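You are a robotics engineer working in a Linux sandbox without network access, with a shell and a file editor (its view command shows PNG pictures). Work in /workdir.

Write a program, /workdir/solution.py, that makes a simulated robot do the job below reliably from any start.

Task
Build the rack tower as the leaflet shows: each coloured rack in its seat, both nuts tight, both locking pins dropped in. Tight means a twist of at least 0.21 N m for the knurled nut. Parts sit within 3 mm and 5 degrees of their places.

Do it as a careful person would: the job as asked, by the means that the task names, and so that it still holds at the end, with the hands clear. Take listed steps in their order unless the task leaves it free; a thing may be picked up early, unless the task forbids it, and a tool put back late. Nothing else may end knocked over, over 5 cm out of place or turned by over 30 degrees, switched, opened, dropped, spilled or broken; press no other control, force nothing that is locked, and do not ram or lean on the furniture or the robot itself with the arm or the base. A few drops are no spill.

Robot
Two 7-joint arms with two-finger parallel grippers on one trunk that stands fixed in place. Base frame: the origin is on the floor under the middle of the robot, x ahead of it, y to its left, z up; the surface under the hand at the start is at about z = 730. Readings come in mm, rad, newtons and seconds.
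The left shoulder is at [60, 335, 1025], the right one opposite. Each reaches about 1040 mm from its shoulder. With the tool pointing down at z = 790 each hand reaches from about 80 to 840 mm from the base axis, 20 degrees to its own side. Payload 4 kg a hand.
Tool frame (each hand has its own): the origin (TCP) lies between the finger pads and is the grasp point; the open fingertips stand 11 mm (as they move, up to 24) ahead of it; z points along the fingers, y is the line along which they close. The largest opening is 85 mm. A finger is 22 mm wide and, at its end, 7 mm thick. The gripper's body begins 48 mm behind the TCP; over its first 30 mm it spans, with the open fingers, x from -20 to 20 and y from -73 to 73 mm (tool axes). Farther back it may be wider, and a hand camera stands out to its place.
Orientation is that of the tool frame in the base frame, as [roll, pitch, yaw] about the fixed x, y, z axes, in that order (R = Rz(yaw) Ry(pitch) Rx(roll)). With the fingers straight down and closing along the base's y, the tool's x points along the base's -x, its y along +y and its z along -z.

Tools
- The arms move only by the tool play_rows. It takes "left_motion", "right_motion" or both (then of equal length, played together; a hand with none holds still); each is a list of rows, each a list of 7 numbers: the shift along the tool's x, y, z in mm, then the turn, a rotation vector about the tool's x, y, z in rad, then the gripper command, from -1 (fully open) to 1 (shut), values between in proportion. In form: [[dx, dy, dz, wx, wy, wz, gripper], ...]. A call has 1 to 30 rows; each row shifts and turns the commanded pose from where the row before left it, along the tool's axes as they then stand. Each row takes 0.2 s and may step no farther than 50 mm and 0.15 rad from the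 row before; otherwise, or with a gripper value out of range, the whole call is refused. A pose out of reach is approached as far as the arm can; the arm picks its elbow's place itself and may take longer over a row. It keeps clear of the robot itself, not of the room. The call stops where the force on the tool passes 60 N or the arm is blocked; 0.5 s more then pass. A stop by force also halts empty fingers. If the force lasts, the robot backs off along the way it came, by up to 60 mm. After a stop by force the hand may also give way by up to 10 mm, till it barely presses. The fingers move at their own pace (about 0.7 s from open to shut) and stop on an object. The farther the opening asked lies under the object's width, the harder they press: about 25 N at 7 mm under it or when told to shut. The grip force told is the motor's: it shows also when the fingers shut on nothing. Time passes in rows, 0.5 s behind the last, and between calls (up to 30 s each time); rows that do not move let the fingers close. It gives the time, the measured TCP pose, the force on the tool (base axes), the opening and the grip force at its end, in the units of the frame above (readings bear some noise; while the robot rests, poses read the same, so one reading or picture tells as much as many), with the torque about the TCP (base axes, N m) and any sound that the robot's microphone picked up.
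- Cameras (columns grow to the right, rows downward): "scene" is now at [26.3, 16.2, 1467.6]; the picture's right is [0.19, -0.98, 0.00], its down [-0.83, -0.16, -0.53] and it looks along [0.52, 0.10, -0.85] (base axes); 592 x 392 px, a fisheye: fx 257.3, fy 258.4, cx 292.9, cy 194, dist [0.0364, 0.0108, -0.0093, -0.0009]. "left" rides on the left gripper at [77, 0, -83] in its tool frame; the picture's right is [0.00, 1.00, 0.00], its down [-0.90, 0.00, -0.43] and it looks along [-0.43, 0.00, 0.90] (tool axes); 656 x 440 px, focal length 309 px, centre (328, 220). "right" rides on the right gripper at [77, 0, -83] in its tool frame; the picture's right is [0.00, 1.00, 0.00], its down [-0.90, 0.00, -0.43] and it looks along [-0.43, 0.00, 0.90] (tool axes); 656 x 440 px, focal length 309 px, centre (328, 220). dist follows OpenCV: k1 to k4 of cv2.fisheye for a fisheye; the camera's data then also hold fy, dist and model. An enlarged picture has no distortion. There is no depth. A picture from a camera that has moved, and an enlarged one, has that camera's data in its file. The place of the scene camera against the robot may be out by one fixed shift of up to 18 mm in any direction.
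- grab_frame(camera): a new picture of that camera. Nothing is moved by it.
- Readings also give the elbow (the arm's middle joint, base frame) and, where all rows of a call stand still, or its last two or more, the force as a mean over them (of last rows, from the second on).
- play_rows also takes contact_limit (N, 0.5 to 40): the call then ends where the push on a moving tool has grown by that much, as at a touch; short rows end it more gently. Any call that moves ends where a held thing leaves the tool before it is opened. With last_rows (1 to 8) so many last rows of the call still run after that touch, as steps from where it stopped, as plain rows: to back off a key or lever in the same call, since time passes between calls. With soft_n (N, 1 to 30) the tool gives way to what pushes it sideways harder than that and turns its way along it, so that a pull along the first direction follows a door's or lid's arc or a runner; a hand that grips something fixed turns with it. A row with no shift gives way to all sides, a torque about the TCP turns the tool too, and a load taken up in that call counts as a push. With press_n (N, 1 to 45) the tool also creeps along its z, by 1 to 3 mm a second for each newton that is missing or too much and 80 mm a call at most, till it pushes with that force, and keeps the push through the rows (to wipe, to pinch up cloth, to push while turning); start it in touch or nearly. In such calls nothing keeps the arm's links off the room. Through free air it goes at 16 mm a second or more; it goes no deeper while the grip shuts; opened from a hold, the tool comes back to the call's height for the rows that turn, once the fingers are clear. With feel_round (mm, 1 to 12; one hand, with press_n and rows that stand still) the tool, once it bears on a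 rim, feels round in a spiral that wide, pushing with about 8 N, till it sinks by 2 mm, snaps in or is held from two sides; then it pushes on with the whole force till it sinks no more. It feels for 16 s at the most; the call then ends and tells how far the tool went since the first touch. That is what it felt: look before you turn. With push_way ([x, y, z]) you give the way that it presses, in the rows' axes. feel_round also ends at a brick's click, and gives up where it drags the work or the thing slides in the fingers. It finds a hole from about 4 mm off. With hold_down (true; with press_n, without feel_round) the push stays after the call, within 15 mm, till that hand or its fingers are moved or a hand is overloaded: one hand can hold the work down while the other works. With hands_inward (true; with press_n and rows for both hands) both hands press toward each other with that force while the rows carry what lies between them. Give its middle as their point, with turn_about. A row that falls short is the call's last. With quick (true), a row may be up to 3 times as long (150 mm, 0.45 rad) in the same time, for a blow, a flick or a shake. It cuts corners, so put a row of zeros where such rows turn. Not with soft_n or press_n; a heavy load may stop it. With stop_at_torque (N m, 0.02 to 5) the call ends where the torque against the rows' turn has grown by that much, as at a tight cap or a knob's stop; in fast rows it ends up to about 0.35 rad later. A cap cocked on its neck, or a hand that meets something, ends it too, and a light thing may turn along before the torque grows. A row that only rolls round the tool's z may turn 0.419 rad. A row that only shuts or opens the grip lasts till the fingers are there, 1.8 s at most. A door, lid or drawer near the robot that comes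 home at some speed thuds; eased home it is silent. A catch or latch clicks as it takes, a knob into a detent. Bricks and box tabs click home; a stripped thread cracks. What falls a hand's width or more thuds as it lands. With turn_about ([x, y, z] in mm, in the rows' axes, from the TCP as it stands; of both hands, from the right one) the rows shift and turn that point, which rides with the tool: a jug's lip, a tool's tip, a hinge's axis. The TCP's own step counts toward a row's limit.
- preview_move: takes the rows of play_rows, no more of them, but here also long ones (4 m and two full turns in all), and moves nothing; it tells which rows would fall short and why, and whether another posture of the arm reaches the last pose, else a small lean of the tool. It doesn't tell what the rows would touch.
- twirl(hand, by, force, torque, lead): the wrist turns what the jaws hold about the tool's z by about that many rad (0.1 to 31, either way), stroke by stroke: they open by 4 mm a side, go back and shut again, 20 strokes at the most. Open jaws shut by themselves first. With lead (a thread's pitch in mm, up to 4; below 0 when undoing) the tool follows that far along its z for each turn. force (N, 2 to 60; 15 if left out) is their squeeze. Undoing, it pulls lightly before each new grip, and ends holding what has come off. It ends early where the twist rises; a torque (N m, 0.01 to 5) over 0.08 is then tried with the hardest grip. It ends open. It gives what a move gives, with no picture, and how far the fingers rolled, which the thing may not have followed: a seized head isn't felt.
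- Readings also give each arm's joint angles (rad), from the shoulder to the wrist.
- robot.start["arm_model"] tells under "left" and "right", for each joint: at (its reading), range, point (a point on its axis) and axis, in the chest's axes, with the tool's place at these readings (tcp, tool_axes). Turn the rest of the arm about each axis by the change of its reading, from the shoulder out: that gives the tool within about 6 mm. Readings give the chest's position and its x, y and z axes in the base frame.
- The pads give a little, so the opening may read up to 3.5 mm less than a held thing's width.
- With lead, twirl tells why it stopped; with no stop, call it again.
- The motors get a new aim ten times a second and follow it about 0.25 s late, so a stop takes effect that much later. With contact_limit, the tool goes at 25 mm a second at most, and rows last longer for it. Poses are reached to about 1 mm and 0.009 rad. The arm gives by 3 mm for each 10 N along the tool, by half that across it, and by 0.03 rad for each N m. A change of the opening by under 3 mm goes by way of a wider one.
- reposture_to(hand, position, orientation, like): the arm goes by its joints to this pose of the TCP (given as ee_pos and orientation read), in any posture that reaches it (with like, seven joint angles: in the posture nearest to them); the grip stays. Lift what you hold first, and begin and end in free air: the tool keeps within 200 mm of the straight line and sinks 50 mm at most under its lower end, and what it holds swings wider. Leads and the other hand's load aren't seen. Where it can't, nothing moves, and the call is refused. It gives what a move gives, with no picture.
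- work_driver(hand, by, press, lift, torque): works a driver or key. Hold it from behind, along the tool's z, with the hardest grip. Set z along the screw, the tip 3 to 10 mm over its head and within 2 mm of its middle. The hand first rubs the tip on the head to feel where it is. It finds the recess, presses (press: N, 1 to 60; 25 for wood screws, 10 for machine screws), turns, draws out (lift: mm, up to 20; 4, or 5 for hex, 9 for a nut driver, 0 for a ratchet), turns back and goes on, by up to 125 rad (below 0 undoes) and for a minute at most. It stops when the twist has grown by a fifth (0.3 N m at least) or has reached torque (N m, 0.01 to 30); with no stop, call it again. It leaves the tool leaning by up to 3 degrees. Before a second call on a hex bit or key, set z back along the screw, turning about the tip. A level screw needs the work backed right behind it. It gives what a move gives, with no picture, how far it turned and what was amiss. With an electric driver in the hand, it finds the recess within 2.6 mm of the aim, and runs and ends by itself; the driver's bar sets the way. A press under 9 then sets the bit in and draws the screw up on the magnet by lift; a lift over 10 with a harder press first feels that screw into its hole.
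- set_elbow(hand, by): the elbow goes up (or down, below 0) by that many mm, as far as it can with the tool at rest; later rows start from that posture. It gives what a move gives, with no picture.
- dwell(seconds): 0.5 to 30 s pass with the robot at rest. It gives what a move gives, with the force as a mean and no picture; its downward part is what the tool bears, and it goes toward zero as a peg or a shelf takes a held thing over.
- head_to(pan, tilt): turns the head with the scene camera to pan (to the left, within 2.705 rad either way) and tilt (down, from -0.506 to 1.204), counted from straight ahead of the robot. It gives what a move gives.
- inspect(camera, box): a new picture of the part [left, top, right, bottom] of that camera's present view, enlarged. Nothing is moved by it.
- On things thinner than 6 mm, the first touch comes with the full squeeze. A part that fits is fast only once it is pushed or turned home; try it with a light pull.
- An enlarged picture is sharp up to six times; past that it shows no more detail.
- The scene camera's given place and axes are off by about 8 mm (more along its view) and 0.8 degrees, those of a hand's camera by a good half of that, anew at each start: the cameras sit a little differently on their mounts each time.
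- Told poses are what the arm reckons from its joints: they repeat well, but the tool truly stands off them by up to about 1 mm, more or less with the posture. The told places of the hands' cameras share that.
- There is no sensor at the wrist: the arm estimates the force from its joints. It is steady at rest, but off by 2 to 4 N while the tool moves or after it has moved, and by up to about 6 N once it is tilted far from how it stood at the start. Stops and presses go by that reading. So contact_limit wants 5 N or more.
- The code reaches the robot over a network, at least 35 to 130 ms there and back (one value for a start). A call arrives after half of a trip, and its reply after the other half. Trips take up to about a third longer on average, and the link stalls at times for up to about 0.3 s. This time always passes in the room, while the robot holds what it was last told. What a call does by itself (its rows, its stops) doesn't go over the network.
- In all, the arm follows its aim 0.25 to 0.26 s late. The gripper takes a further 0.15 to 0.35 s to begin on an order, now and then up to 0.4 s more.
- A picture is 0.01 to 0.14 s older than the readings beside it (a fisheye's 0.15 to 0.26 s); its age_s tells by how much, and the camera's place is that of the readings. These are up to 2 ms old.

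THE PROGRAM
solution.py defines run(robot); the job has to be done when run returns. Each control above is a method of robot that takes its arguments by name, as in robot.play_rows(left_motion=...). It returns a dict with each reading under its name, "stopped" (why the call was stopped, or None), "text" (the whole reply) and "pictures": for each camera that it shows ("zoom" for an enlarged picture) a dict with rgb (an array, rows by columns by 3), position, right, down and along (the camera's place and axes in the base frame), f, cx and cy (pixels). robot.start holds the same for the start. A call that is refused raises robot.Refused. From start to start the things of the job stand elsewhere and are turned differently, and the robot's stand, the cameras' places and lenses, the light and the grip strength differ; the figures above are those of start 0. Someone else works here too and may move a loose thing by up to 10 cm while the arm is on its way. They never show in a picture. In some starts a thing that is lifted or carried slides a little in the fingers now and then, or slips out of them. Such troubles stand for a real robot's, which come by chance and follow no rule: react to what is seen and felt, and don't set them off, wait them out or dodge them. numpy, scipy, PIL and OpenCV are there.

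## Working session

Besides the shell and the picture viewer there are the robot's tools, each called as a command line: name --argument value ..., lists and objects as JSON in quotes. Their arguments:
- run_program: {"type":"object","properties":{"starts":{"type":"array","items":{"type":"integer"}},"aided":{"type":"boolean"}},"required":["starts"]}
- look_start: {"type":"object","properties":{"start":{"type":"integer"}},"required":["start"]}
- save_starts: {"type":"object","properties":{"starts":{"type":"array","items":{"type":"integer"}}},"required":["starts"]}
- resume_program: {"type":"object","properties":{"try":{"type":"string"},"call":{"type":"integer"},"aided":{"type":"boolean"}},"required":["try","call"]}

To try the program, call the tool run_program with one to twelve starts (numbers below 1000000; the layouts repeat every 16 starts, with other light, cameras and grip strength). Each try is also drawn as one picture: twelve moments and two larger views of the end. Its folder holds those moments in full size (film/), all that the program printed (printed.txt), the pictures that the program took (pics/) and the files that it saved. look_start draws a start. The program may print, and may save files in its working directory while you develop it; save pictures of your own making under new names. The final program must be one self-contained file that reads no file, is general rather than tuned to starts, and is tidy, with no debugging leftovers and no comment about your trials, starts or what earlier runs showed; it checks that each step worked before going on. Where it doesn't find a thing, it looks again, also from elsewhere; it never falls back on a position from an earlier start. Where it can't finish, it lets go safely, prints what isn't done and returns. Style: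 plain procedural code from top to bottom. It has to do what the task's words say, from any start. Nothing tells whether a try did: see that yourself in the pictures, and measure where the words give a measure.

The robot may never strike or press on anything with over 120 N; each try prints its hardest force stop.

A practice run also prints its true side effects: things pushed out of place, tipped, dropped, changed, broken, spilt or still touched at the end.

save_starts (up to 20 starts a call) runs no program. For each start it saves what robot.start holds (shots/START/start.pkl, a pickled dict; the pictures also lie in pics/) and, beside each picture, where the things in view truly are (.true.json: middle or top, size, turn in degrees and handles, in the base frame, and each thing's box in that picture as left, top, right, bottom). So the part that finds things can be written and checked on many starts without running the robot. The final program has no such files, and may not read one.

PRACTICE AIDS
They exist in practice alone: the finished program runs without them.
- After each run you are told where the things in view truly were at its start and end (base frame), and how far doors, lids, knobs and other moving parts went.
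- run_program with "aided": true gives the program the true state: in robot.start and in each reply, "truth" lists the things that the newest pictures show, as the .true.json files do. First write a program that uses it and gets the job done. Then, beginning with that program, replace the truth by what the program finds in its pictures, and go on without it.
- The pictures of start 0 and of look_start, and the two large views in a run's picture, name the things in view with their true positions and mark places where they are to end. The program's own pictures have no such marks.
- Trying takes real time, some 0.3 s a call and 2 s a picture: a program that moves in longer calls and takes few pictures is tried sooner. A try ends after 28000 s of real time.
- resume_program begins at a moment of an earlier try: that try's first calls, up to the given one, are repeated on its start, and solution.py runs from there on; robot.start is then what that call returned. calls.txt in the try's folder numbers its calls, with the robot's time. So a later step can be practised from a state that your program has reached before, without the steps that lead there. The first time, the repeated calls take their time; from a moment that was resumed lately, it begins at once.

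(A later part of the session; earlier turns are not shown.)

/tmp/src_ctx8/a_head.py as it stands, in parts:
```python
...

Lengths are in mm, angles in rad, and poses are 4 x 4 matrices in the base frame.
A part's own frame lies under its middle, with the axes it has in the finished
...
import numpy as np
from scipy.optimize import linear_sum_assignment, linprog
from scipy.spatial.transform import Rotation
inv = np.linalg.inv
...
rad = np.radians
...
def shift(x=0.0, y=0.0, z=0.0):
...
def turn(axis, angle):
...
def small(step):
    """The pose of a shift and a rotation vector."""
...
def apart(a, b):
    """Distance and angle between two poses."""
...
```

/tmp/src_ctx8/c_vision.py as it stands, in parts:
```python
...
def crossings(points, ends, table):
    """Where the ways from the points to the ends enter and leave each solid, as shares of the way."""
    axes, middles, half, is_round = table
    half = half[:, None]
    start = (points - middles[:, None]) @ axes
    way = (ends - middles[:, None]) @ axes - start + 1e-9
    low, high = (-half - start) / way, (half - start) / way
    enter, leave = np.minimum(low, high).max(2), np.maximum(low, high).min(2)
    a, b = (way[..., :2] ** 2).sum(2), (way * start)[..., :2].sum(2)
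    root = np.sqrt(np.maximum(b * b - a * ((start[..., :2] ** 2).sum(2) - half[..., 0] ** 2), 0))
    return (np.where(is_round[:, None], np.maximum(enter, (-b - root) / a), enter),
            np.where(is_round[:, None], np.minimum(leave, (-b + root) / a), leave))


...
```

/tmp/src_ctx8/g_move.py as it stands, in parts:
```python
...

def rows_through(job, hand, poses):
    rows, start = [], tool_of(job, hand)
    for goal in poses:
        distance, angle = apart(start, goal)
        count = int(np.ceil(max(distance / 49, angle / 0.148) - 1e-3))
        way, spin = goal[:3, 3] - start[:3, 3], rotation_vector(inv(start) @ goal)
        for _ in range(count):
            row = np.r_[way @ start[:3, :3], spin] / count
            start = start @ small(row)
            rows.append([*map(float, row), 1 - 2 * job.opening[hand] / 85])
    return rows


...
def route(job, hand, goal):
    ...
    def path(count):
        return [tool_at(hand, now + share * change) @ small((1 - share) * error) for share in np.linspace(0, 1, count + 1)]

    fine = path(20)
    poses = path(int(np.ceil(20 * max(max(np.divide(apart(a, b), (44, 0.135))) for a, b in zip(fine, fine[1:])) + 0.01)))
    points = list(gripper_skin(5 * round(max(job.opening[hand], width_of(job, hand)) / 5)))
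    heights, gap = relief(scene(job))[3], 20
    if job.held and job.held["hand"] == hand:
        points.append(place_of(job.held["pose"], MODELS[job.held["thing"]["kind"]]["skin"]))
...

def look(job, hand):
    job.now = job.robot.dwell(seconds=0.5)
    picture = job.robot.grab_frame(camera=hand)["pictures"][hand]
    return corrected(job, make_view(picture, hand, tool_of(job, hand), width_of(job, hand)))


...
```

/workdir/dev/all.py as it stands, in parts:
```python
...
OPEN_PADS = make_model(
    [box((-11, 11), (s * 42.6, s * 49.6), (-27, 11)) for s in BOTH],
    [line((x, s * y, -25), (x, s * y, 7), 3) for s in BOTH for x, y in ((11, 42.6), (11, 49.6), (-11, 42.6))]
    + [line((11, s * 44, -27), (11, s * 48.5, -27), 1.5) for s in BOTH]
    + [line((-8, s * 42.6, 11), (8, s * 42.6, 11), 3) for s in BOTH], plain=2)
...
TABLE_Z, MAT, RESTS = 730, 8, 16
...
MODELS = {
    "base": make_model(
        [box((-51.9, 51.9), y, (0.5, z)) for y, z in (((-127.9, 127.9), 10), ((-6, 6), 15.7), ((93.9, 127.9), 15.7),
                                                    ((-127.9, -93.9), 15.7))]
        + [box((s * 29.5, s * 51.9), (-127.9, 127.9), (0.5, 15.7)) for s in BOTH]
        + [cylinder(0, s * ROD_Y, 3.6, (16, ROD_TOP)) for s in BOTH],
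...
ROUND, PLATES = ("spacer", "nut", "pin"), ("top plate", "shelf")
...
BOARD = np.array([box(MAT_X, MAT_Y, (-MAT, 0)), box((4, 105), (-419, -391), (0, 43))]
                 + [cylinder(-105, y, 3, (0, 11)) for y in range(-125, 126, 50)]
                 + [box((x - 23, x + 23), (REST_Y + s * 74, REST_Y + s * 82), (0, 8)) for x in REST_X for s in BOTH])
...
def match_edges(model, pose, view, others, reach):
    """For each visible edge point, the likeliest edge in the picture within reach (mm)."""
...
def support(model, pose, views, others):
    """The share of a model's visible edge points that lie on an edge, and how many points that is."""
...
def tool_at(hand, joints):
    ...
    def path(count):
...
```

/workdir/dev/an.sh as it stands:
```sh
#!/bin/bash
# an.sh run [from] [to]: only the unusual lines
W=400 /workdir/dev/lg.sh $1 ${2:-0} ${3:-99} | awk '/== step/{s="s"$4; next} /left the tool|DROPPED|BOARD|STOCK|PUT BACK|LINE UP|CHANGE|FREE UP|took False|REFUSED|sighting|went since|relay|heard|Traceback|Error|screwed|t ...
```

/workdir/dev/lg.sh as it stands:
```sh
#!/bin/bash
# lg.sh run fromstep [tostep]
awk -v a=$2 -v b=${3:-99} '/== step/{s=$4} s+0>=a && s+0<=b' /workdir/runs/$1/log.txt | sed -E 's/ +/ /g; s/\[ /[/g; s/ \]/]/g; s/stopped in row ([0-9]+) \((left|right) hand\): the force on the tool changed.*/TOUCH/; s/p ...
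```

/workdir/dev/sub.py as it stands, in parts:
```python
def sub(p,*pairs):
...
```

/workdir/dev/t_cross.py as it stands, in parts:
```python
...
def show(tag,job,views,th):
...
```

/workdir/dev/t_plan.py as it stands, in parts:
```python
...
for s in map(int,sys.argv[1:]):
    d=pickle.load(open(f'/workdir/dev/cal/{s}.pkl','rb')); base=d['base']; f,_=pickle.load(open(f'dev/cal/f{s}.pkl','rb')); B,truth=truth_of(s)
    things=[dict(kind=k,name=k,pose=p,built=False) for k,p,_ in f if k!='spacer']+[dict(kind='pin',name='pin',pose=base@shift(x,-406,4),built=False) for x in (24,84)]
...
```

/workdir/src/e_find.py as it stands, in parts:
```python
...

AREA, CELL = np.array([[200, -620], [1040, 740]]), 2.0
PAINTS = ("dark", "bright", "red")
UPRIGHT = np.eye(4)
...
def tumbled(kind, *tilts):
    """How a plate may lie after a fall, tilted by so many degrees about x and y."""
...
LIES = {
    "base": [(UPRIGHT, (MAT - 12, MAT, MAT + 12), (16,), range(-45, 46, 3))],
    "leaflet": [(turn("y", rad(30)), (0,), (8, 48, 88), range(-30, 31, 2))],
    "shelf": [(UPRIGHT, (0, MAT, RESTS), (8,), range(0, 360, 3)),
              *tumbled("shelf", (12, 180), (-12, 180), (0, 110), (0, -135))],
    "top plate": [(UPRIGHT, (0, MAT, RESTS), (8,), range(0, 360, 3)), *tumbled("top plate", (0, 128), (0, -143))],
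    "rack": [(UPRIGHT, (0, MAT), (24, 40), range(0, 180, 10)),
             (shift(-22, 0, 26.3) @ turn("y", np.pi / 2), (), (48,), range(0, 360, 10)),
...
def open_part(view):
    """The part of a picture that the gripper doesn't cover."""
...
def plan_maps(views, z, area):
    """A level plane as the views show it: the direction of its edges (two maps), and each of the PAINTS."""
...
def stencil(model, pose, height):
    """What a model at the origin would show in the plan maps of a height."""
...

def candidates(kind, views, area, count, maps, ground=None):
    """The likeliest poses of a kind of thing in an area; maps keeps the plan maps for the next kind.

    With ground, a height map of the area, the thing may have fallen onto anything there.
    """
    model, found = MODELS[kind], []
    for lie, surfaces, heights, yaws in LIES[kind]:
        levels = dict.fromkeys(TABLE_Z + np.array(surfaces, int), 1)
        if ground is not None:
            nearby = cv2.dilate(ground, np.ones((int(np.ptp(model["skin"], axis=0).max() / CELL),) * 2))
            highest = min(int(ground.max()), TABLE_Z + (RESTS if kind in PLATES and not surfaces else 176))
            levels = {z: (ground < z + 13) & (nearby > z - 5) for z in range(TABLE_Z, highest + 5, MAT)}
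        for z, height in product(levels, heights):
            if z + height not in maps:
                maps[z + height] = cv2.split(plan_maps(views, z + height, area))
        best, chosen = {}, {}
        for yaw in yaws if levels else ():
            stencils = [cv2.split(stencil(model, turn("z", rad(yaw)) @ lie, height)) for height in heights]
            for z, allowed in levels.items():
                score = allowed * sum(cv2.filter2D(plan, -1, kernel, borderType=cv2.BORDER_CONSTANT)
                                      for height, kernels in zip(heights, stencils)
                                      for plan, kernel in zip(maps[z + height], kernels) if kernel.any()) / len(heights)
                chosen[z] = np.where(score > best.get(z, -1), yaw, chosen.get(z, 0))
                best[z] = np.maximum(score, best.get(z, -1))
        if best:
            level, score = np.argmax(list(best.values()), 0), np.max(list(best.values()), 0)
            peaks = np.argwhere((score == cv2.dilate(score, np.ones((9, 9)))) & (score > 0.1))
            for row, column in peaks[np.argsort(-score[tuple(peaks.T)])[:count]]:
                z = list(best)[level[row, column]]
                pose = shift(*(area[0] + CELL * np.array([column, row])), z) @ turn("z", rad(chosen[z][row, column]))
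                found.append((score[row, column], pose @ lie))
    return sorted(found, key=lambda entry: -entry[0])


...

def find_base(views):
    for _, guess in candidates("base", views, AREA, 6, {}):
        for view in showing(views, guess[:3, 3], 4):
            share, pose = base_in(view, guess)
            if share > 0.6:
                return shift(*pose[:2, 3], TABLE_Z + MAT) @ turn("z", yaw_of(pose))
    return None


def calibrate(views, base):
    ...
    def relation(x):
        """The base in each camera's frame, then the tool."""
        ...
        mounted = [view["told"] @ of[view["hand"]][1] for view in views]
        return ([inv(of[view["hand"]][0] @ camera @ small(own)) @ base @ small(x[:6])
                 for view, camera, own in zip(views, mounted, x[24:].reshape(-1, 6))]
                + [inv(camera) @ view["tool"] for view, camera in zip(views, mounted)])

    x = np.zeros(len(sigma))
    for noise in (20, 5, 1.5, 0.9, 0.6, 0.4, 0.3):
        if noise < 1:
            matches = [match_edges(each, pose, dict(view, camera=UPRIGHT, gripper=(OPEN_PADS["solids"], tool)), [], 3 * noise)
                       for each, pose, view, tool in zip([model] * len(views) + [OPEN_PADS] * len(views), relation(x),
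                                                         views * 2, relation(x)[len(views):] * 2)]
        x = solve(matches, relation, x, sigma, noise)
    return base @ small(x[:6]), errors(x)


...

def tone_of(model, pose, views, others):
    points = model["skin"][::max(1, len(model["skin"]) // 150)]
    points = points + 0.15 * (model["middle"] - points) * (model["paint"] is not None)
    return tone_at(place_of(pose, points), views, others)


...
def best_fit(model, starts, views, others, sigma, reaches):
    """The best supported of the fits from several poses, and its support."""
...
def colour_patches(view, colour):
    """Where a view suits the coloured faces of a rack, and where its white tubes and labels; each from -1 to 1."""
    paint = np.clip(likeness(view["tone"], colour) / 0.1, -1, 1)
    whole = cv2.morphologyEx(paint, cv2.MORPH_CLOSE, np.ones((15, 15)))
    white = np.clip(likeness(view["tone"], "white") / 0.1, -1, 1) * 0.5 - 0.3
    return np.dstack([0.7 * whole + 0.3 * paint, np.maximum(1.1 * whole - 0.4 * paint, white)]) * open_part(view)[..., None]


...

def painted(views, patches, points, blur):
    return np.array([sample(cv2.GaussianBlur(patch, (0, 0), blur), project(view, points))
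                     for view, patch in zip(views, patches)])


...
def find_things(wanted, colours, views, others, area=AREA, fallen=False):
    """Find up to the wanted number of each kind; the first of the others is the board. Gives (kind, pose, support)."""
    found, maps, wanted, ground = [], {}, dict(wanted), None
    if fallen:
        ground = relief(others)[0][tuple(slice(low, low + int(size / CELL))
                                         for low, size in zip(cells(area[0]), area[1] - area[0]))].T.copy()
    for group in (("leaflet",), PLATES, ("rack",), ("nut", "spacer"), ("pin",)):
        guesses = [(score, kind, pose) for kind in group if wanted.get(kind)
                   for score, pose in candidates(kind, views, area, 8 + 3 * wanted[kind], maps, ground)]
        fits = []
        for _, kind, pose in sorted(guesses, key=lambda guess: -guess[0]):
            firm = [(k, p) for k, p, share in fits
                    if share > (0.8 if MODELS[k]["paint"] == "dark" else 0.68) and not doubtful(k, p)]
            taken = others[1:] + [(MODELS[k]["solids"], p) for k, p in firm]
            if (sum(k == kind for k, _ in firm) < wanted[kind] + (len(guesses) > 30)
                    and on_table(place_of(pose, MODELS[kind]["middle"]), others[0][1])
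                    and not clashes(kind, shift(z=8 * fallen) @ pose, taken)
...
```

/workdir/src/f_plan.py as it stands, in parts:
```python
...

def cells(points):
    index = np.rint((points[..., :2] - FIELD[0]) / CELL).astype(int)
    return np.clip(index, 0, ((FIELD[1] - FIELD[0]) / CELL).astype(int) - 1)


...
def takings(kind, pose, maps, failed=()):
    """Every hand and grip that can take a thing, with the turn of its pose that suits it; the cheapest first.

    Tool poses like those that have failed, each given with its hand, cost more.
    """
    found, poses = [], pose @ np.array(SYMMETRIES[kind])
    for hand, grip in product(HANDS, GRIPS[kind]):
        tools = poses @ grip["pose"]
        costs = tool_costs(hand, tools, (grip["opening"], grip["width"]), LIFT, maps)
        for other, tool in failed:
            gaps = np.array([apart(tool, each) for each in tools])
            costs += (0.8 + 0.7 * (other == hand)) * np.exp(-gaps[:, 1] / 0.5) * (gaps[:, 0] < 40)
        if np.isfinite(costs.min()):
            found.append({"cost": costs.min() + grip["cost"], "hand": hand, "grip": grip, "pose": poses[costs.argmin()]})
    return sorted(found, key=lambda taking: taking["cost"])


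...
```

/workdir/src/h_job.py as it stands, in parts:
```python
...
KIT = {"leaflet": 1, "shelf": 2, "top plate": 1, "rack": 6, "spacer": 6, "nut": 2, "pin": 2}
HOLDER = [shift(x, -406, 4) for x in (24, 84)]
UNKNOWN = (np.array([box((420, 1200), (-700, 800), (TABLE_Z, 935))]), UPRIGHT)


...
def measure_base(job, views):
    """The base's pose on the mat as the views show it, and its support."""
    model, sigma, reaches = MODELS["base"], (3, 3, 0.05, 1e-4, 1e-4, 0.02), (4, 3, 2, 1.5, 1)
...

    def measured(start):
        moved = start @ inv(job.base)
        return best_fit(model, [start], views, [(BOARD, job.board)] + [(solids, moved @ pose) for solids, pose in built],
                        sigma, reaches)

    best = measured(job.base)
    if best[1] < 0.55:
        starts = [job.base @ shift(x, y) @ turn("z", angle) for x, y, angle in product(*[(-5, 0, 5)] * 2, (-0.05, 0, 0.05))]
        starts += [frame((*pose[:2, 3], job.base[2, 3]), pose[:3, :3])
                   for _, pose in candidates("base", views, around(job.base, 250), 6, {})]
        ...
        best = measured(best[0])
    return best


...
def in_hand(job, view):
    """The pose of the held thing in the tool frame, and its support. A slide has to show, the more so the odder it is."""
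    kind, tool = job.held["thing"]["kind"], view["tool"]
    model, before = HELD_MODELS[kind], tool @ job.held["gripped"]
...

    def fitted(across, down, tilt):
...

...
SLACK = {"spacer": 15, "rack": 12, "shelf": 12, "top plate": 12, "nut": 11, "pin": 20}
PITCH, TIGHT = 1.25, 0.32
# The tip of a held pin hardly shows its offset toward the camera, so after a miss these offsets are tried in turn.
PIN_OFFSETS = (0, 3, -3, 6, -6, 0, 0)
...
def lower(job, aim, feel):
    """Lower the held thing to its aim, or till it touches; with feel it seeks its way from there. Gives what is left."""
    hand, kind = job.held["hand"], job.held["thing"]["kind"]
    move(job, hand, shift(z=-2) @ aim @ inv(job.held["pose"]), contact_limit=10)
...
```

```bash
cd /workdir; for s in 37 23 25 28 31 62; do echo "--- $s"; W=150 dev/an.sh 022_start$s; tail -1 runs/022_start$s/log.txt; done
```

```text
--- 37
 105 STOCK v20 20 views 49s {}
s8 374 #222  F [-3.5 2.1 0.3] w 0.0 SLIP
s8 377 travel right False [620 127 867] [65.4 -199.7 96.7 0.4 0.6 -26.8] [0.45 0.87 0.38 0.83 -0.46 1.37 -2.19]
s8 377 LINE UP failed, w 0.0
s8 377 PUT BACK, still held: True
s8 392 BOARD [0 0 0 0 0 0]
s8 411 STOCK v49 4 views 2s {} yellow rack[682 -101 760]/0/0.80 
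s16 655 left 6.8 off [0.1 0.2 6.8 0 0 -0.3]
s16 831 screwed True -0.4
s17 834 take nut [397 37 745] right cost 4.2 lean [0 50 0] relay [460 30 738]
s17 883 left 7.0 off [-0.3 -0.2 7 0.4 0 0]
s17 1072 screwed True 1.5
1144 END cpu 101 calls 493 views 88
--- 23
 104 STOCK v20 20 views 47s {} blue rack[529 -355 758]/15/0.62 
s11 463 STOCK v57 4 views 1s {'spacer': 1}
s11 463 took False w 85.2
s11 463 take spacer [760 156 740] left cost 4.5 lean [0 68 0] relay [446 15 748]
s12 560 STOCK v74 12 views 3s {} spacer[692 -131 759]/0/0.84 
s15 647 take top plate [761 441 735] left cost 2.3 lean [24 -24 88] relay [461 30 738]
s16 723 left 6.5 off [-0.7 1.4 6.5 0.1 -0.1 0]
s16 910 screwed True 5.0
s17 933 #486  F [2.3 -2.3 0.5] w 0.0 SLIP
s17 935 travel right False [620 -32 956] [-81.6 160.8 -3.5 -0.4 -4.7 -2.3] [0.6 1 -0.69 0.68 0.64 1.55 -0.27]
s17 935 LINE UP failed, w 0.0
s17 935 PUT BACK, still held: True
s17 948 BOARD [0 0 0 0 0 0]
s17 967 STOCK v98 4 views 10s {} nut[479 195 747]/0/0.93 
s17 996 left 7.4 off [-0.4 0.1 7.4 -0.1 0.3 0.4]
s17 1175 screwed True 1.2
1243 END cpu 126 calls 571 views 106
--- 25
 100 STOCK v20 20 views 45s {}
s8 374 #226  F [1.2 -0.2 -0.2] w 0.0 SLIP
s8 375 travel left False [670 174 887] [-211.7 -192.3 -80 -8.6 -9.7 85.3] [0.7 0.79 -0.04 1.49 0.05 0.88 -0.69]
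s8 375 LINE UP failed, w 0.0
s8 375 PUT BACK, still held: True
s8 389 BOARD [0 0 0 0 0 0]
s8 405 STOCK v49 4 views 1s {} yellow rack[462 -16 760]/0/0.76 
s10 499 FELT: [-1.1, -1.2, -53.0] | stopped in row 2 (left hand): it sank and bears again, or is held from two sides; the commanded pose is now the me
s10 519 BOARD [0 0 0 0 0 0]
s12 562 STOCK v72 4 views 1s {} spacer[787 112 759]/0/0.68 
s12 562 took False w 85.1
s13 589 take white rack [822 -153 734] right cost 4.4 lean [0 -45 0] relay [485 5 738]
s13 606 #402  F [-2.8 -0.4 -2.4] w 0.0 SLIP
s13 607 travel right False [480 5 817] [344.7 -157.7 -5 -2.2 9.1 12.9] [0.26 1 0.06 1.22 -0.07 0.3 0.04]
s13 607 LINE UP failed, w 0.0
s13 607 PUT BACK, still held: True
s13 622 STOCK v81 4 views 1s {} white rack[830 -152 755]/7/0.80 
s13 622 take white rack [827 -152 734] right cost 4.6 lean [0 -20 0] relay [485 5 738]
s13 634 #428  F [-3.3 0.9 -4.5] w 0.0 SLIP heard: thud
s13 637 travel right False [481 5 817] [107.8 -7.9 171.6 -3.2 0.3 -0.2] [0.77 0.62 0.16 1.24 0.18 1.05 -0.71]
s13 637 LINE UP failed, w 0.0
s13 637 PUT BACK, still held: True
s13 654 STOCK v86 4 views 1s {} white rack[717 -56 760]/0/0.78 
s15 714 take top plate [828 472 741] left cost 1.3 lean [24 -24 88] relay [510 -145 738]
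s16 785 left 7.0 off [-0.7 0.4 7 0.2 -0.1 -0.1]
s16 971 screwed True 2.0
s17 991 left 7.3 off [-0.3 0.4 7.3 0.1 -0.1 -0.4]
s17 1177 screwed True -0.2
s18 1196 LINE UP failed, w 0.0
s18 1196 PUT BACK, still held: True
s18 1196 #565  F [-0.4 1 -0.8] w 0.0 SLIP
s18 1207 BOARD [0 0 0 0 0 0]
s18 1224 STOCK v111 4 views 2s {} pin[693 -277 830]/2/0.82 
1294 END cpu 113 calls 631 views 117
--- 28
 113 STOCK v20 20 views 48s {} blue rack[720 -351 756]/6/0.58 
s2 208 FELT: [-0.1, 0.0, -80.1]
s2 239 BOARD [0 0 0 0 0 0]
s11 502 FELT: [-1.3, 0.2, 0.1] | stopped in row 2 (left hand): it sank and bears again, or is held from two sides; the commanded pose is now the measu
s11 529 BOARD [0 0 0 0 0 0]
s16 682 left 7.2 off [-0.2 0.3 7.2 -0.2 0 -0.1]
s16 870 screwed True 0.9
s17 893 left 6.5 off [0.3 0.1 6.5 0 -0.3 0.1]
s17 1071 screwed True -1.8
1150 END cpu 100 calls 474 views 85
--- 31
 103 STOCK v20 20 views 43s {}
s5 286 FELT: [-0.6, -0.1, -80.0]
s5 315 BOARD [0 0 0 0 0 0]
s16 632 FELT: [-1.0, 0.3, -5.1] | stopped in row 2 (left hand): it sank and bears again, or is held from two sides; the commanded pose is now the meas
s16 640 left 7.1 off [-0.5 0.2 7.1 -0.2 -0.7 0]
s16 820 screwed True -2.8
s16 840 BOARD [0 0 0 0 0 0]
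s17 868 FELT: [-0.1, 0.1, -0.6]
s17 886 left 5.9 off [-0.2 -0.2 5.9 0.1 0.2 -1]
s17 1065 screwed True -0.1
s17 1082 BOARD [0 0 0 0 0 0]
1164 END cpu 94 calls 485 views 88
--- 62
 100 STOCK v20 20 views 40s {}
s11 460 STOCK v55 4 views 1s {} spacer[702 24 759]/0/0.80 
s11 460 took False w 85.3
s16 627 left 6.4 off [0.1 -0.1 6.4 -0.3 0 0.1]
s16 816 screwed True 1.5
s17 838 left 7.3 off [0.2 0.1 7.3 0 -0.2 0.2]
s17 1041 screwed True 3.2
s18 1059 STOCK v79 4 views 2s {} pin[642 -224 830]/3/0.85 
s18 1059 took False w 84.8
1128 END cpu 91 calls 472 views 85
```

View /workdir/runs/022_start25/film.png

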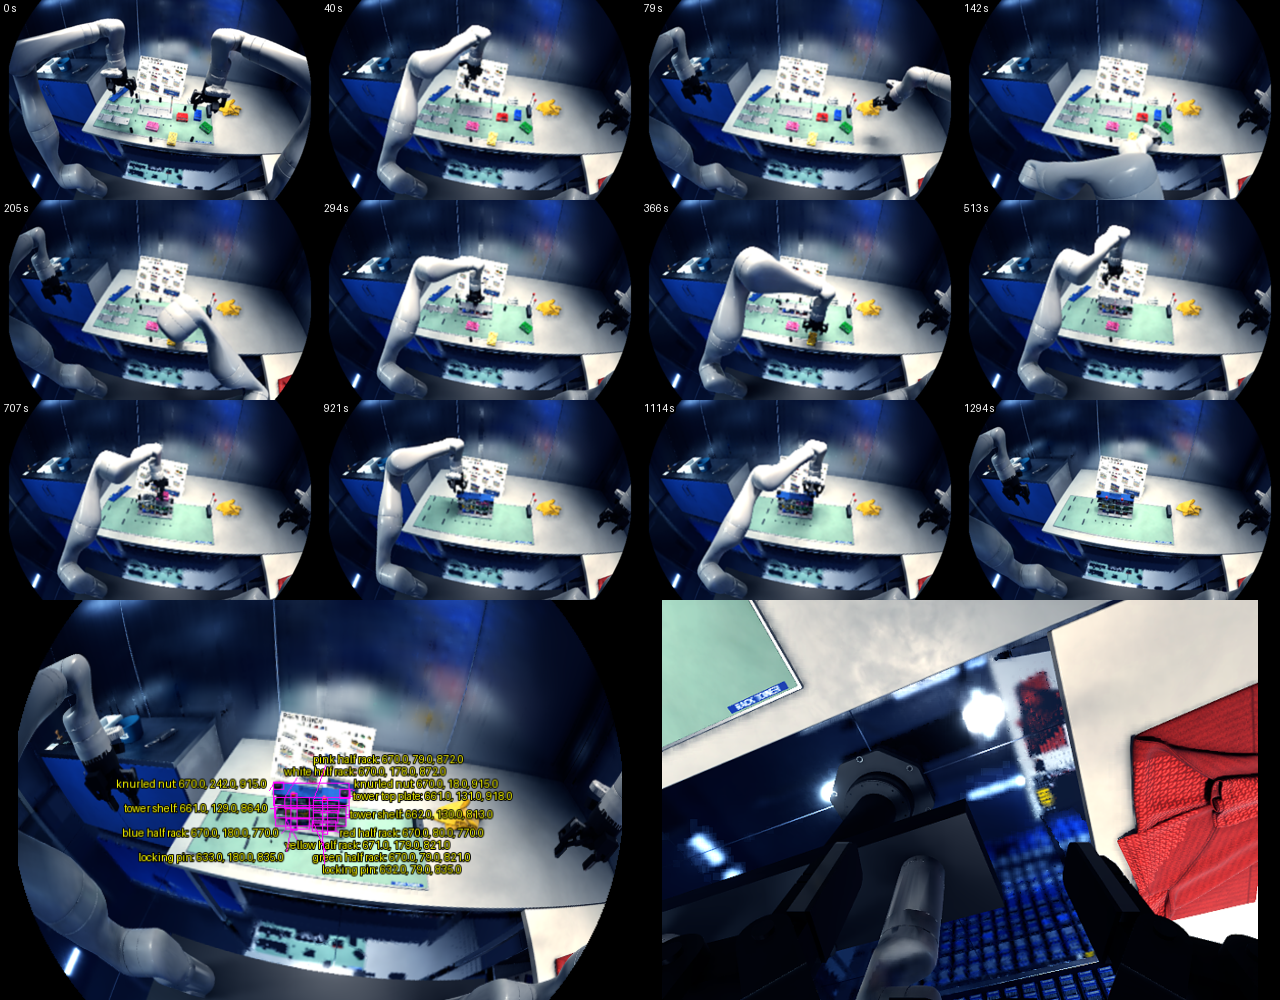

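```bash
cd /workdir; rm -rf /tmp/src_b22; cp -r src /tmp/src_b22; cat > /tmp/e5.py <<'E'
import sys; sys.path.insert(0,'/workdir/dev')
from sub import sub
sub('src/e_find.py',
('''              *tumbled("shelf", (12, 180), (-12, 180), (0, 110), (0, -135))],''',
'''              *tumbled("shelf", (22, 0), (38, 0), (12, 180), (-12, 180), (0, 110), (0, -135))],'''),
('''    "top plate": [(UPRIGHT, (0, MAT, RESTS), (8,), range(0, 360, 3)), *tumbled("top plate", (0, 128), (0, -143))],''',
'''    "top plate": [(UPRIGHT, (0, MAT, RESTS), (8,), range(0, 360, 3)),
                  *tumbled("top plate", (22, 0), (38, 0), (0, 128), (0, -143))],'''),
('''(RESTS if kind in PLATES and not surfaces else 176))''','''(RESTS if kind in PLATES and lie[2, 2] < 0 else 176))'''))
E
python3 /tmp/e5.py; export OMP_NUM_THREADS=1; (python3 dev/t_tp.py 021_start119:107:4:622,80:shelf > /tmp/o1 2>&1 &  python3 dev/t_tp.py 021_start119:103:4:622,80:shelf > /tmp/o2 2>&1; wait); head -4 /tmp/o1 /tmp/o2 | cut -c1-200; cat dev/inj3.py
```

```text
==> /tmp/o1 <==
021_start119:107:4:622,80:shelf {} 525s ['shelf[620. 157. 917.]/38/0.68']
  shelf [620. 157. 917.] 38.0 takings 0.2s [('right', np.float64(0.7), np.float64(0.0)), ('left', np.float64(0.7), np.float64(0.0)), ('left', np.float64(0.7), np.float64(0.0)), ('right', np.float64(0.
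   -> right 16.7 [-0.  0.  0.] False [460. 105. 738.] 0.0 5.3s
  shelf [451. 105. 756.] 0.0 takings 0.1s [('right', np.float64(0.0), np.float64(0.0)), ('right', np.float64(0.0), np.float64(0.0)), ('left', np.float64(0.0), np.float64(0.0)), ('left', np.float64(0.0

==> /tmp/o2 <==
021_start119:103:4:622,80:shelf {} 508s ['shelf[620. 157. 917.]/38/0.74']
  shelf [620. 157. 917.] 38.0 takings 0.2s [('right', np.float64(0.7), np.float64(0.0)), ('left', np.float64(0.7), np.float64(0.0)), ('left', np.float64(0.7), np.float64(0.0)), ('right', np.float64(0.
   -> right 16.7 [-0.  0.  0.] False [460. 105. 738.] 0.0 5.0s
  shelf [451. 105. 756.] 0.0 takings 0.1s [('right', np.float64(0.0), np.float64(0.0)), ('right', np.float64(0.0), np.float64(0.0)), ('left', np.float64(0.0), np.float64(0.0)), ('left', np.float64(0.0
_play = play
_I = SimpleNamespace(done=set())
def play(job, hand, rows, **options):
    rng = np.random.default_rng([_S.step, int(abs(job.robot.start['left_ee_pos'][0]) * 10)])
    if job.held and job.held['hand'] == hand and not options and len(rows) > 3 and _S.step not in _I.done:
        _I.done.add(_S.step)
        if rng.random() < DROPS.get(job.held['thing']['kind'], 0):
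            k = min(int(rng.integers(3, 13)), len(rows) - 1); wide = 1 - 2 * min(85, width_of(job, hand) + 14) / 85
            _play(job, hand, rows[:k - 2] + [r[:6] + [wide] for r in rows[k - 2:k + 2]])
            _play(job, hand, [[0.0] * 6 + [1]]); _log('  DROPPED', job.held['thing']['name'], held_pose(job)[:3, 3].round(), 'w', width_of(job, hand)); return 'dropped'
    return _play(job, hand, rows, **options)
def screw_down(job, aim):
    job.now = job.robot.twirl(hand=job.held['hand'], by=3, lead=PITCH, torque=TIGHT); return True
DROPS = {'rack': .5, 'spacer': .6, 'shelf': .9, 'top plate': .9, 'nut': .8, 'pin': .8}
```

```bash
cd /workdir; cat > /tmp/e6.py <<'E'
import sys; sys.path.insert(0,'/workdir/dev')
from sub import sub
sub('src/a_head.py',('from scipy.optimize','from scipy.fft import irfft2, next_fast_len, rfft2\nfrom scipy.optimize'))
sub('src/e_find.py',
('AREA, CELL = np.array([[200, -620], [1040, 740]]), 2.0\n','AREA, CELL, WIDEST = np.array([[200, -620], [1040, 740]]), 2.0, 136\n'),
(('def candidates(','        if best:\n'),'''def candidates(kind, views, area, count, spectra, ground=None):
    """The likeliest poses of a kind of thing in an area; spectra keeps those of the plan maps for the next kind.

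    With ground, a height map of the area, the thing may have fallen onto anything there.
    """
    model, found = MODELS[kind], []
    columns, rows = ((area[1] - area[0]) / CELL).astype(int)
    size = [next_fast_len(length + WIDEST, True) for length in (rows, columns)]
    layers = [0, 1] + [2 + index for index, paint in enumerate(PAINTS) if paint == model["paint"]]
    for lie, surfaces, heights, yaws in LIES[kind]:
        levels = dict.fromkeys(TABLE_Z + np.array(surfaces, int), 1)
        if ground is not None:
            nearby = cv2.dilate(ground, np.ones((int(np.ptp(model["skin"], axis=0).max() / CELL),) * 2))
            highest = min(int(ground.max()), TABLE_Z + (RESTS if kind in PLATES and lie[2, 2] < 0 else 176))
            levels = {z: (ground < z + 13) & (nearby > z - 5) for z in range(TABLE_Z, highest + 5, MAT)}
        for z, height in product(levels, heights):
            if z + height not in spectra:
                spectra[z + height] = rfft2(cv2.split(plan_maps(views, z + height, area)), size)
        best, chosen = {}, {}
        for yaw in yaws if levels else ():
            stencils = np.array([stencil(model, turn("z", rad(yaw)) @ lie, height) for height in heights])
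            kernels, reach = rfft2(np.moveaxis(stencils[:, ::-1, ::-1, layers], 3, 1), size), stencils.shape[1] // 2
            for z, allowed in levels.items():
                total = sum(spectra[z + height][layer] * kernel for height, own in zip(heights, kernels)
                            for layer, kernel in zip(layers, own))
                score = allowed * irfft2(total, size)[reach:reach + rows, reach:reach + columns] / len(heights)
                chosen[z] = np.where(score > best.get(z, -1), yaw, chosen.get(z, 0))
                best[z] = np.maximum(score, best.get(z, -1))
'''),
('found, maps, wanted, ground = [], {}, dict(wanted), None','found, spectra, wanted, ground = [], {}, dict(wanted), None'),
('8 + 3 * wanted[kind], maps, ground)]','8 + 3 * wanted[kind], spectra, ground)]'))
E
python3 /tmp/e6.py; export OMP_NUM_THREADS=1; cat > /tmp/prof.py <<'E'
import sys,cProfile,pstats,runpy
sys.path.insert(0,'/workdir/dev'); sys.argv=sys.argv[1:]
p=cProfile.Profile(); p.runcall(runpy.run_path,sys.argv[0],run_name='__main__'); pstats.Stats(p).sort_stats('cumtime').print_stats(22)
E
(python3 /tmp/prof.py dev/t_tp.py 021_start119:107:4:622,80:shelf > /tmp/o1 2>&1 &  python3 dev/t_find.py 0 1 2 3 > /tmp/o2 2>&1; wait); cut -c1-150 /tmp/o1 | sed -n '1p;15,50p'; cut -c1-170 /tmp/o2
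```

```text
021_start119:107:4:622,80:shelf {} 362s ['shelf[620. 157. 917.]/38/0.68']
   List reduced from 2909 to 22 due to restriction <22>

   ncalls  tottime  percall  cumtime  percall filename:lineno(function)
      220    0.037    0.000  310.779    1.413 /workdir/dev/all.py:804(best_fit)
    47271    5.596    0.000  293.496    0.006 /workdir/dev/all.py:389(match_edges)
    47271    5.412    0.000  261.376    0.006 /workdir/dev/all.py:359(seen_edges)
     3283    0.442    0.000  256.488    0.078 /workdir/dev/all.py:439(fit)
    50784    0.194    0.000  239.874    0.005 /workdir/dev/all.py:449(<genexpr>)
    53920   77.513    0.001  239.767    0.004 /workdir/dev/all.py:262(crossings)
    50488    4.902    0.000  232.131    0.005 /workdir/dev/all.py:276(hidden)
  1798099  172.235    0.000  172.235    0.000 {method 'reduce' of 'numpy.ufunc' objects}
   545694    0.368    0.000   60.800    0.000 {method 'sum' of 'numpy.ndarray' objects}
122951/104399    0.111    0.000   57.347    0.001 {built-in method builtins.max}
     3220    0.175    0.000   57.280    0.018 /workdir/dev/all.py:428(support)
     3430    0.015    0.000   57.246    0.017 /workdir/dev/all.py:807(<genexpr>)
   233037    0.197    0.000   52.071    0.000 {method 'min' of 'numpy.ndarray' objects}
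   118040    0.177    0.000   51.926    0.000 {method 'max' of 'numpy.ndarray' objects}
        5    0.000    0.000   32.904    6.581 /workdir/dev/all.py:1913(plan_for)
        5    0.006    0.001   32.554    6.511 /workdir/dev/all.py:1204(plan_move)
    66386    2.296    0.000   19.890    0.000 /workdir/dev/all.py:1041(tool_costs)
    47271    5.323    0.000   19.378    0.000 /workdir/dev/all.py:379(edge_profiles)


0 |lea 79 |nut 93 90 |rac 81 78 73 71 63 57 |she 71 70 |spa 97 97 95 93 72 60 |top 84 pin 71/1 pin 71/1 n=18 33s
1 |lea 74 |nut 82 74[36 [-0.6 -0. ]] |rac 86 82 82 73 72 72 |she 81 71 |spa 93 93 89 81 78 55(+21) |top 79 pin 73/1 pin 69/1 n=18 27s
2 |lea 78 |nut 94 86 |rac 84 76 75 70 62 |she 73 73 |spa 97 96 94 89 79 76 |top 69 pin 82/1 pin 74/1 n=17 36s
3 |lea 75 |nut 89 87 |rac 79 79 75 75 71 65 |she 76 74 |spa 97 93 93 91 91 77 |top 81 pin 77/1 pin 77/0 n=18 35s
```

```bash
cd /workdir; cat > /tmp/e7.py <<'E'
import sys; sys.path.insert(0,'/workdir/dev')
from sub import sub
sub('src/c_vision.py',
(('    half = half[:, None]\n    start = (points','    return (np.where(is_round[:, None], np.maximum(enter'),'''    axes, half = axes.transpose(2, 0, 1), half.T[..., None]
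    start = axes @ points.T - (axes * middles).sum(2, keepdims=True)
    way = axes @ (ends - points).T + 1e-9
    low, high = (-half - start) / way, (half - start) / way
    enter, leave = np.minimum(low, high).max(0), np.maximum(low, high).min(0)
    a, b = (way[:2] ** 2).sum(0), (way[:2] * start[:2]).sum(0)
    root = np.sqrt(np.maximum(b * b - a * ((start[:2] ** 2).sum(0) - half[0] ** 2), 0))
'''))
E
python3 /tmp/e7.py; export OMP_NUM_THREADS=1 OPENBLAS_NUM_THREADS=1; (python3 /tmp/prof.py dev/t_tp.py 021_start119:107:4:622,80:shelf > /tmp/o1 2>&1 &  python3 dev/t_find.py 0 1 2 3 4 5 > /tmp/o2 2>&1; wait); cut -c1-130 /tmp/o1 | sed -n '1p;17,34p'; cut -c1-170 /tmp/o2
```

```text
021_start119:107:4:622,80:shelf {} 123s ['shelf[620. 157. 917.]/38/0.68']
   ncalls  tottime  percall  cumtime  percall filename:lineno(function)
      220    0.024    0.000   94.641    0.430 /workdir/dev/all.py:804(best_fit)
     3283    0.223    0.000   80.768    0.025 /workdir/dev/all.py:439(fit)
    47271    3.680    0.000   80.489    0.002 /workdir/dev/all.py:389(match_edges)
    50784    0.093    0.000   67.349    0.001 /workdir/dev/all.py:449(<genexpr>)
    47271    3.417    0.000   58.349    0.001 /workdir/dev/all.py:359(seen_edges)
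    50488    3.720    0.000   34.872    0.001 /workdir/dev/all.py:276(hidden)
        5    0.000    0.000   31.489    6.298 /workdir/dev/all.py:1913(plan_for)
        5    0.005    0.001   31.244    6.249 /workdir/dev/all.py:1204(plan_move)
    53920   25.646    0.000   30.341    0.001 /workdir/dev/all.py:262(crossings)
    66386    2.249    0.000   19.359    0.000 /workdir/dev/all.py:1041(tool_costs)
      155    0.278    0.002   16.237    0.105 /workdir/dev/all.py:1146(takings)
    52598    2.591    0.000   15.356    0.000 /workdir/dev/all.py:254(solids_at)
    47271    4.303    0.000   15.138    0.000 /workdir/dev/all.py:379(edge_profiles)
122951/104399    0.065    0.000   14.888    0.000 {built-in method builtins.max}
     3220    0.093    0.000   14.841    0.005 /workdir/dev/all.py:428(support)
     3430    0.009    0.000   14.827    0.004 /workdir/dev/all.py:807(<genexpr>)
0 |lea 79 |nut 93 90 |rac 81 78 73 71 63 57 |she 71 70 |spa 97 97 95 93 72 60 |top 84 pin 71/1 pin 71/1 n=18 22s
1 |lea 74 |nut 82 74[36 [-0.6 -0. ]] |rac 86 82 82 73 72 72 |she 81 71 |spa 93 93 89 81 78 55(+21) |top 79 pin 73/1 pin 69/1 n=18 18s
2 |lea 78 |nut 94 86 |rac 84 76 75 70 62 |she 73 73 |spa 97 96 94 89 79 76 |top 69 pin 82/1 pin 74/1 n=17 21s
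3 |lea 75 |nut 89 87 |rac 79 79 75 75 71 65 |she 76 74 |spa 97 93 93 91 91 77 |top 81 pin 77/1 pin 77/0 n=18 24s
4 |lea 72 |nut 93 90 |rac 79 77 76 74 68 64 |she 74 72 |spa 96 95 90 87 84 74 |top 86 pin 77/1 pin 65/1 n=18 25s
5 |lea 74 |nut 88 86[90 [-1.  -0.1]] |rac 88 82 81 74 70 65 |she 74 72 |spa 96 95 93 91 85 78 |top 81 pin 73/1 pin 75/1 n=18 20s
```

```bash
cd /workdir; python3 dev/mk.py final; cat > dev/lint.py <<'E'
import ast,re,collections
s=open('/workdir/solution.py').read(); t=ast.parse(s); L=s.split('\n')
for i,l in enumerate(L,1):
    if len(l)>120: print('long',i,len(l),l.strip()[:70])
    if l!=l.rstrip(): print('trail',i)
loads=collections.Counter(n.id for n in ast.walk(t) if isinstance(n,ast.Name) and isinstance(n.ctx,ast.Load))
for k,n in enumerate(t.body):
    names=[n.name] if isinstance(n,ast.FunctionDef) else [a.asname or a.name for a in n.names] if isinstance(n,(ast.Import,ast.ImportFrom)) else [x.id for tg in getattr(n,'targets',[]) for x in ast.walk(tg) if isinstance(x,ast.Name)]
    for x in names:
        if not loads[x] and x!='run': print('unused',x)
    if isinstance(n,ast.FunctionDef):
        a=min([n.lineno]+[d.lineno for d in n.decorator_list])
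        if not(L[a-2]=='' and (L[a-3]=='' or L[a-3].startswith('# --'))): print('blank before',n.name)
        if n.end_lineno<len(L)-1 and not(L[n.end_lineno]=='' and L[n.end_lineno+1]==''): print('blank after',n.name)
        ld={x.id for x in ast.walk(n) if isinstance(x,ast.Name) and isinstance(x.ctx,ast.Load)}
        for x in {x.id for x in ast.walk(n) if isinstance(x,ast.Name) and isinstance(x.ctx,ast.Store)}|{x.arg for x in ast.walk(n) if isinstance(x,ast.arg)}:
            if x not in ld and x!='_': print('unused local',n.name,x)
if '\n\n\n\n' in s: print('3 blank lines')
print(len(L),'lines')
E
python3 dev/lint.py; grep -n "^ *#" solution.py | grep -v "# ---"
```

```text
long 735 126 matches = [match_edges(each, pose, dict(view, camera=UPRIGHT, gripper=
long 861 124 return np.dstack([0.7 * whole + 0.3 * paint, np.maximum(1.1 * whole - 
long 1159 121 found.append({"cost": costs.min() + grip["cost"], "hand": hand, "grip"
long 1314 123 return [tool_at(hand, now + share * change) @ small((1 - share) * erro
long 1317 121 poses = path(int(np.ceil(20 * max(max(np.divide(apart(a, b), (44, 0.13
long 1546 121 return best_fit(model, [start], views, [(BOARD, job.board)] + [(solids
long 1551 124 starts = [job.base @ shift(x, y) @ turn("z", angle) for x, y, angle in
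long 1695 122 """The pose of the held thing in the tool frame, and its support. A sl
long 1786 121 """Lower the held thing to its aim, or till it touches; with feel it s
2000 lines
229:# In the fingers, from close by, the bores show, and of a rack its end with the last row of tubes.
245:# The mat with its pegs, plate rests and pin holder, in the frame of the base as it first stands on it.
462:# The forearm could roll farther, but the wrist would then flip over.
552:# How each kind of thing may lie: its pose on a surface, those surfaces above the table, the heights at
553:# which its outline is sought, and the turns to try. Without surfaces, it lies so only after a fall.
995:# With the wrist bent less than this, the tool wanders off its line.
1096:# Across the back, or by a long edge beside the handle.
1724:# How far short of its seat a part may stop and still be on its way in.
1727:# The tip of a held pin hardly shows its offset toward the camera, so after a miss these offsets are tried in turn.
```

```bash
cd /workdir; cat > /tmp/e8.py <<'E'
import sys; sys.path.insert(0,'/workdir/dev')
from sub import sub
sub('src/a_head.py',
('''Lengths are in mm, angles in rad,''','''The hands first survey the table and fit a model of each part to the pictures. Then, in the
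leaflet's order, each part is looked at closely, gripped, measured in the fingers, lowered onto
its seat and checked there. A part that has moved or fallen is sought again.

Lengths are in mm, angles in rad,'''))
sub('src/e_find.py',
('AREA, CELL, WIDEST = np.array([[200, -620], [1040, 740]]), 2.0, 136\n',
 '# The searched part of the table, the side of a map cell, and the cells from the middle of a stencil to its rim.\nAREA, CELL, WIDEST = np.array([[200, -620], [1040, 740]]), 2.0, 136\n'),
('''            matches = [match_edges(each, pose, dict(view, camera=UPRIGHT, gripper=(OPEN_PADS["solids"], tool)), [], 3 * noise)
                       for each, pose, view, tool in zip([model] * len(views) + [OPEN_PADS] * len(views), relation(x),
                                                         views * 2, relation(x)[len(views):] * 2)]
''','''            poses, models = relation(x), [model] * len(views) + [OPEN_PADS] * len(views)
            local = [dict(view, camera=UPRIGHT, gripper=(OPEN_PADS["solids"], tool))
                     for view, tool in zip(views, poses[len(views):])]
            matches = [match_edges(each, pose, view, [], 3 * noise)
                       for each, pose, view in zip(models, poses, local * 2)]
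'''),
('''    return np.dstack([0.7 * whole + 0.3 * paint, np.maximum(1.1 * whole - 0.4 * paint, white)]) * open_part(view)[..., None]
''','''    patches = np.dstack([0.7 * whole + 0.3 * paint, np.maximum(1.1 * whole - 0.4 * paint, white)])
    return patches * open_part(view)[..., None]
'''),
('def find_base(views):\n','def find_base(views):\n    """The base\'s rough pose on the mat, or None."""\n'),
('def tone_of(model, pose, views, others):\n','def tone_of(model, pose, views, others):\n    """The usual colour of a model at a pose."""\n'),
('def painted(views, patches, points, blur):\n','def painted(views, patches, points, blur):\n    """What the blurred patches of each view show at the points."""\n'))
sub('src/f_plan.py',
('''            found.append({"cost": costs.min() + grip["cost"], "hand": hand, "grip": grip, "pose": poses[costs.argmin()]})
''','''            found.append({"cost": costs.min() + grip["cost"], "hand": hand, "grip": grip,
                          "pose": poses[costs.argmin()]})
'''),
('def cells(points):\n','def cells(points):\n    """The indices of points in the height maps."""\n'))
sub('src/g_move.py',
('''        return [tool_at(hand, now + share * change) @ small((1 - share) * error) for share in np.linspace(0, 1, count + 1)]

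    fine = path(20)
    poses = path(int(np.ceil(20 * max(max(np.divide(apart(a, b), (44, 0.135))) for a, b in zip(fine, fine[1:])) + 0.01)))
''','''        return [tool_at(hand, now + share * change) @ small((1 - share) * error)
                for share in np.linspace(0, 1, count + 1)]

    fine = path(20)
    longest = max(max(np.divide(apart(a, b), (44, 0.135))) for a, b in zip(fine, fine[1:]))
    poses = path(int(np.ceil(20 * longest + 0.01)))
'''),
('def rows_through(job, hand, poses):\n','def rows_through(job, hand, poses):\n    """Rows that lead a hand in straight lines through tool poses."""\n'),
('def look(job, hand):\n','def look(job, hand):\n    """A view from a hand\'s camera, taken at rest."""\n'))
sub('src/h_job.py',
('''        moved = start @ inv(job.base)
        return best_fit(model, [start], views, [(BOARD, job.board)] + [(solids, moved @ pose) for solids, pose in built],
                        sigma, reaches)
''','''        others = [(BOARD, job.board)] + [(solids, start @ inv(job.base) @ pose) for solids, pose in built]
        return best_fit(model, [start], views, others, sigma, reaches)
'''),
('''        starts = [job.base @ shift(x, y) @ turn("z", angle) for x, y, angle in product(*[(-5, 0, 5)] * 2, (-0.05, 0, 0.05))]
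''','''        starts = [job.base @ shift(x, y) @ turn("z", angle)
                  for x, y, angle in product((-5, 0, 5), (-5, 0, 5), (-0.05, 0, 0.05))]
'''),
('''    """The pose of the held thing in the tool frame, and its support. A slide has to show, the more so the odder it is."""
''','''    """The held thing's pose in the tool frame, and its support. The odder a slide, the more plainly it has to show."""
'''),
('''    """Lower the held thing to its aim, or till it touches; with feel it seeks its way from there. Gives what is left."""
''','''    """Lower the held thing to its aim, or till it touches; with feel it seeks its way on. Gives the height left."""
'''),
('''HOLDER = [shift(x, -406, 4) for x in (24, 84)]
UNKNOWN =''','''HOLDER = [shift(x, -406, 4) for x in (24, 84)]
# The room that the hands keep out of till the table has been surveyed.
UNKNOWN ='''),
('''PITCH, TIGHT = 1.25, 0.32
''','''# The thread's pitch, and the twist in N m that the nuts are given.
PITCH, TIGHT = 1.25, 0.32
'''))
E
python3 /tmp/e8.py; python3 dev/mk.py final; python3 dev/lint.py; cat dev/t_cal4.py | head -20
```

```text
2019 lines
from t_cal import *
G=collections.defaultdict(list)
for s in sys.argv[1:]:
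    run=f'012_start{s}'; job,(B,err)=recal(run); job.errors=err
    for n in range(1,21):
        v=corrected(job,lv(run,n)[0]); M=MODELS['base']
        P=fit(M,B,[v],[],(.5,.5,.01,1e-4,1e-4,1e-3),(1.5,1)); m=match_edges(M,P,v,[],1.5)
        if not m or support(M,P,[v],[])[0]<.6: continue
        for p,nm,off,w,sc in zip(m['points'],m['normal'],m['offset'],m['weight'],m['scale']):
            a=np.abs(p); 
            if p[2]>17: key,ax=('rodtop',(0,0,1)) if p[2]>180 else ('rod',None)
            elif a[1]>127.5: key,ax=f'y128 z{p[2]:.0f}',(0,np.sign(p[1]),0)
            elif a[0]>51.5: key,ax=f'x52 z{p[2]:.0f}',(np.sign(p[0]),0,0)
            elif abs(a[0]-29.4)<.01: key,ax='px',(np.sign(p[0]),0,0)
            elif abs(a[1]-93.8)<.01: key,ax='py93',(0,np.sign(p[1]),0)
            elif abs(a[1]-6.2)<.01: key,ax='py6',(0,np.sign(p[1]),0)
            else: continue
            if ax is None or w<.5: continue
            d=(project(v,place_of(P,[p+ax]))-project(v,place_of(P,[p])))[0]@nm
            if abs(d)>.5*sc: G[key].append(off/d)
```

```bash
cd /workdir; rm -rf /tmp/src_b23; cp -r src /tmp/src_b23; python3 dev/mk.py inject=dev/inj3.py
```

```text
(no output)
```

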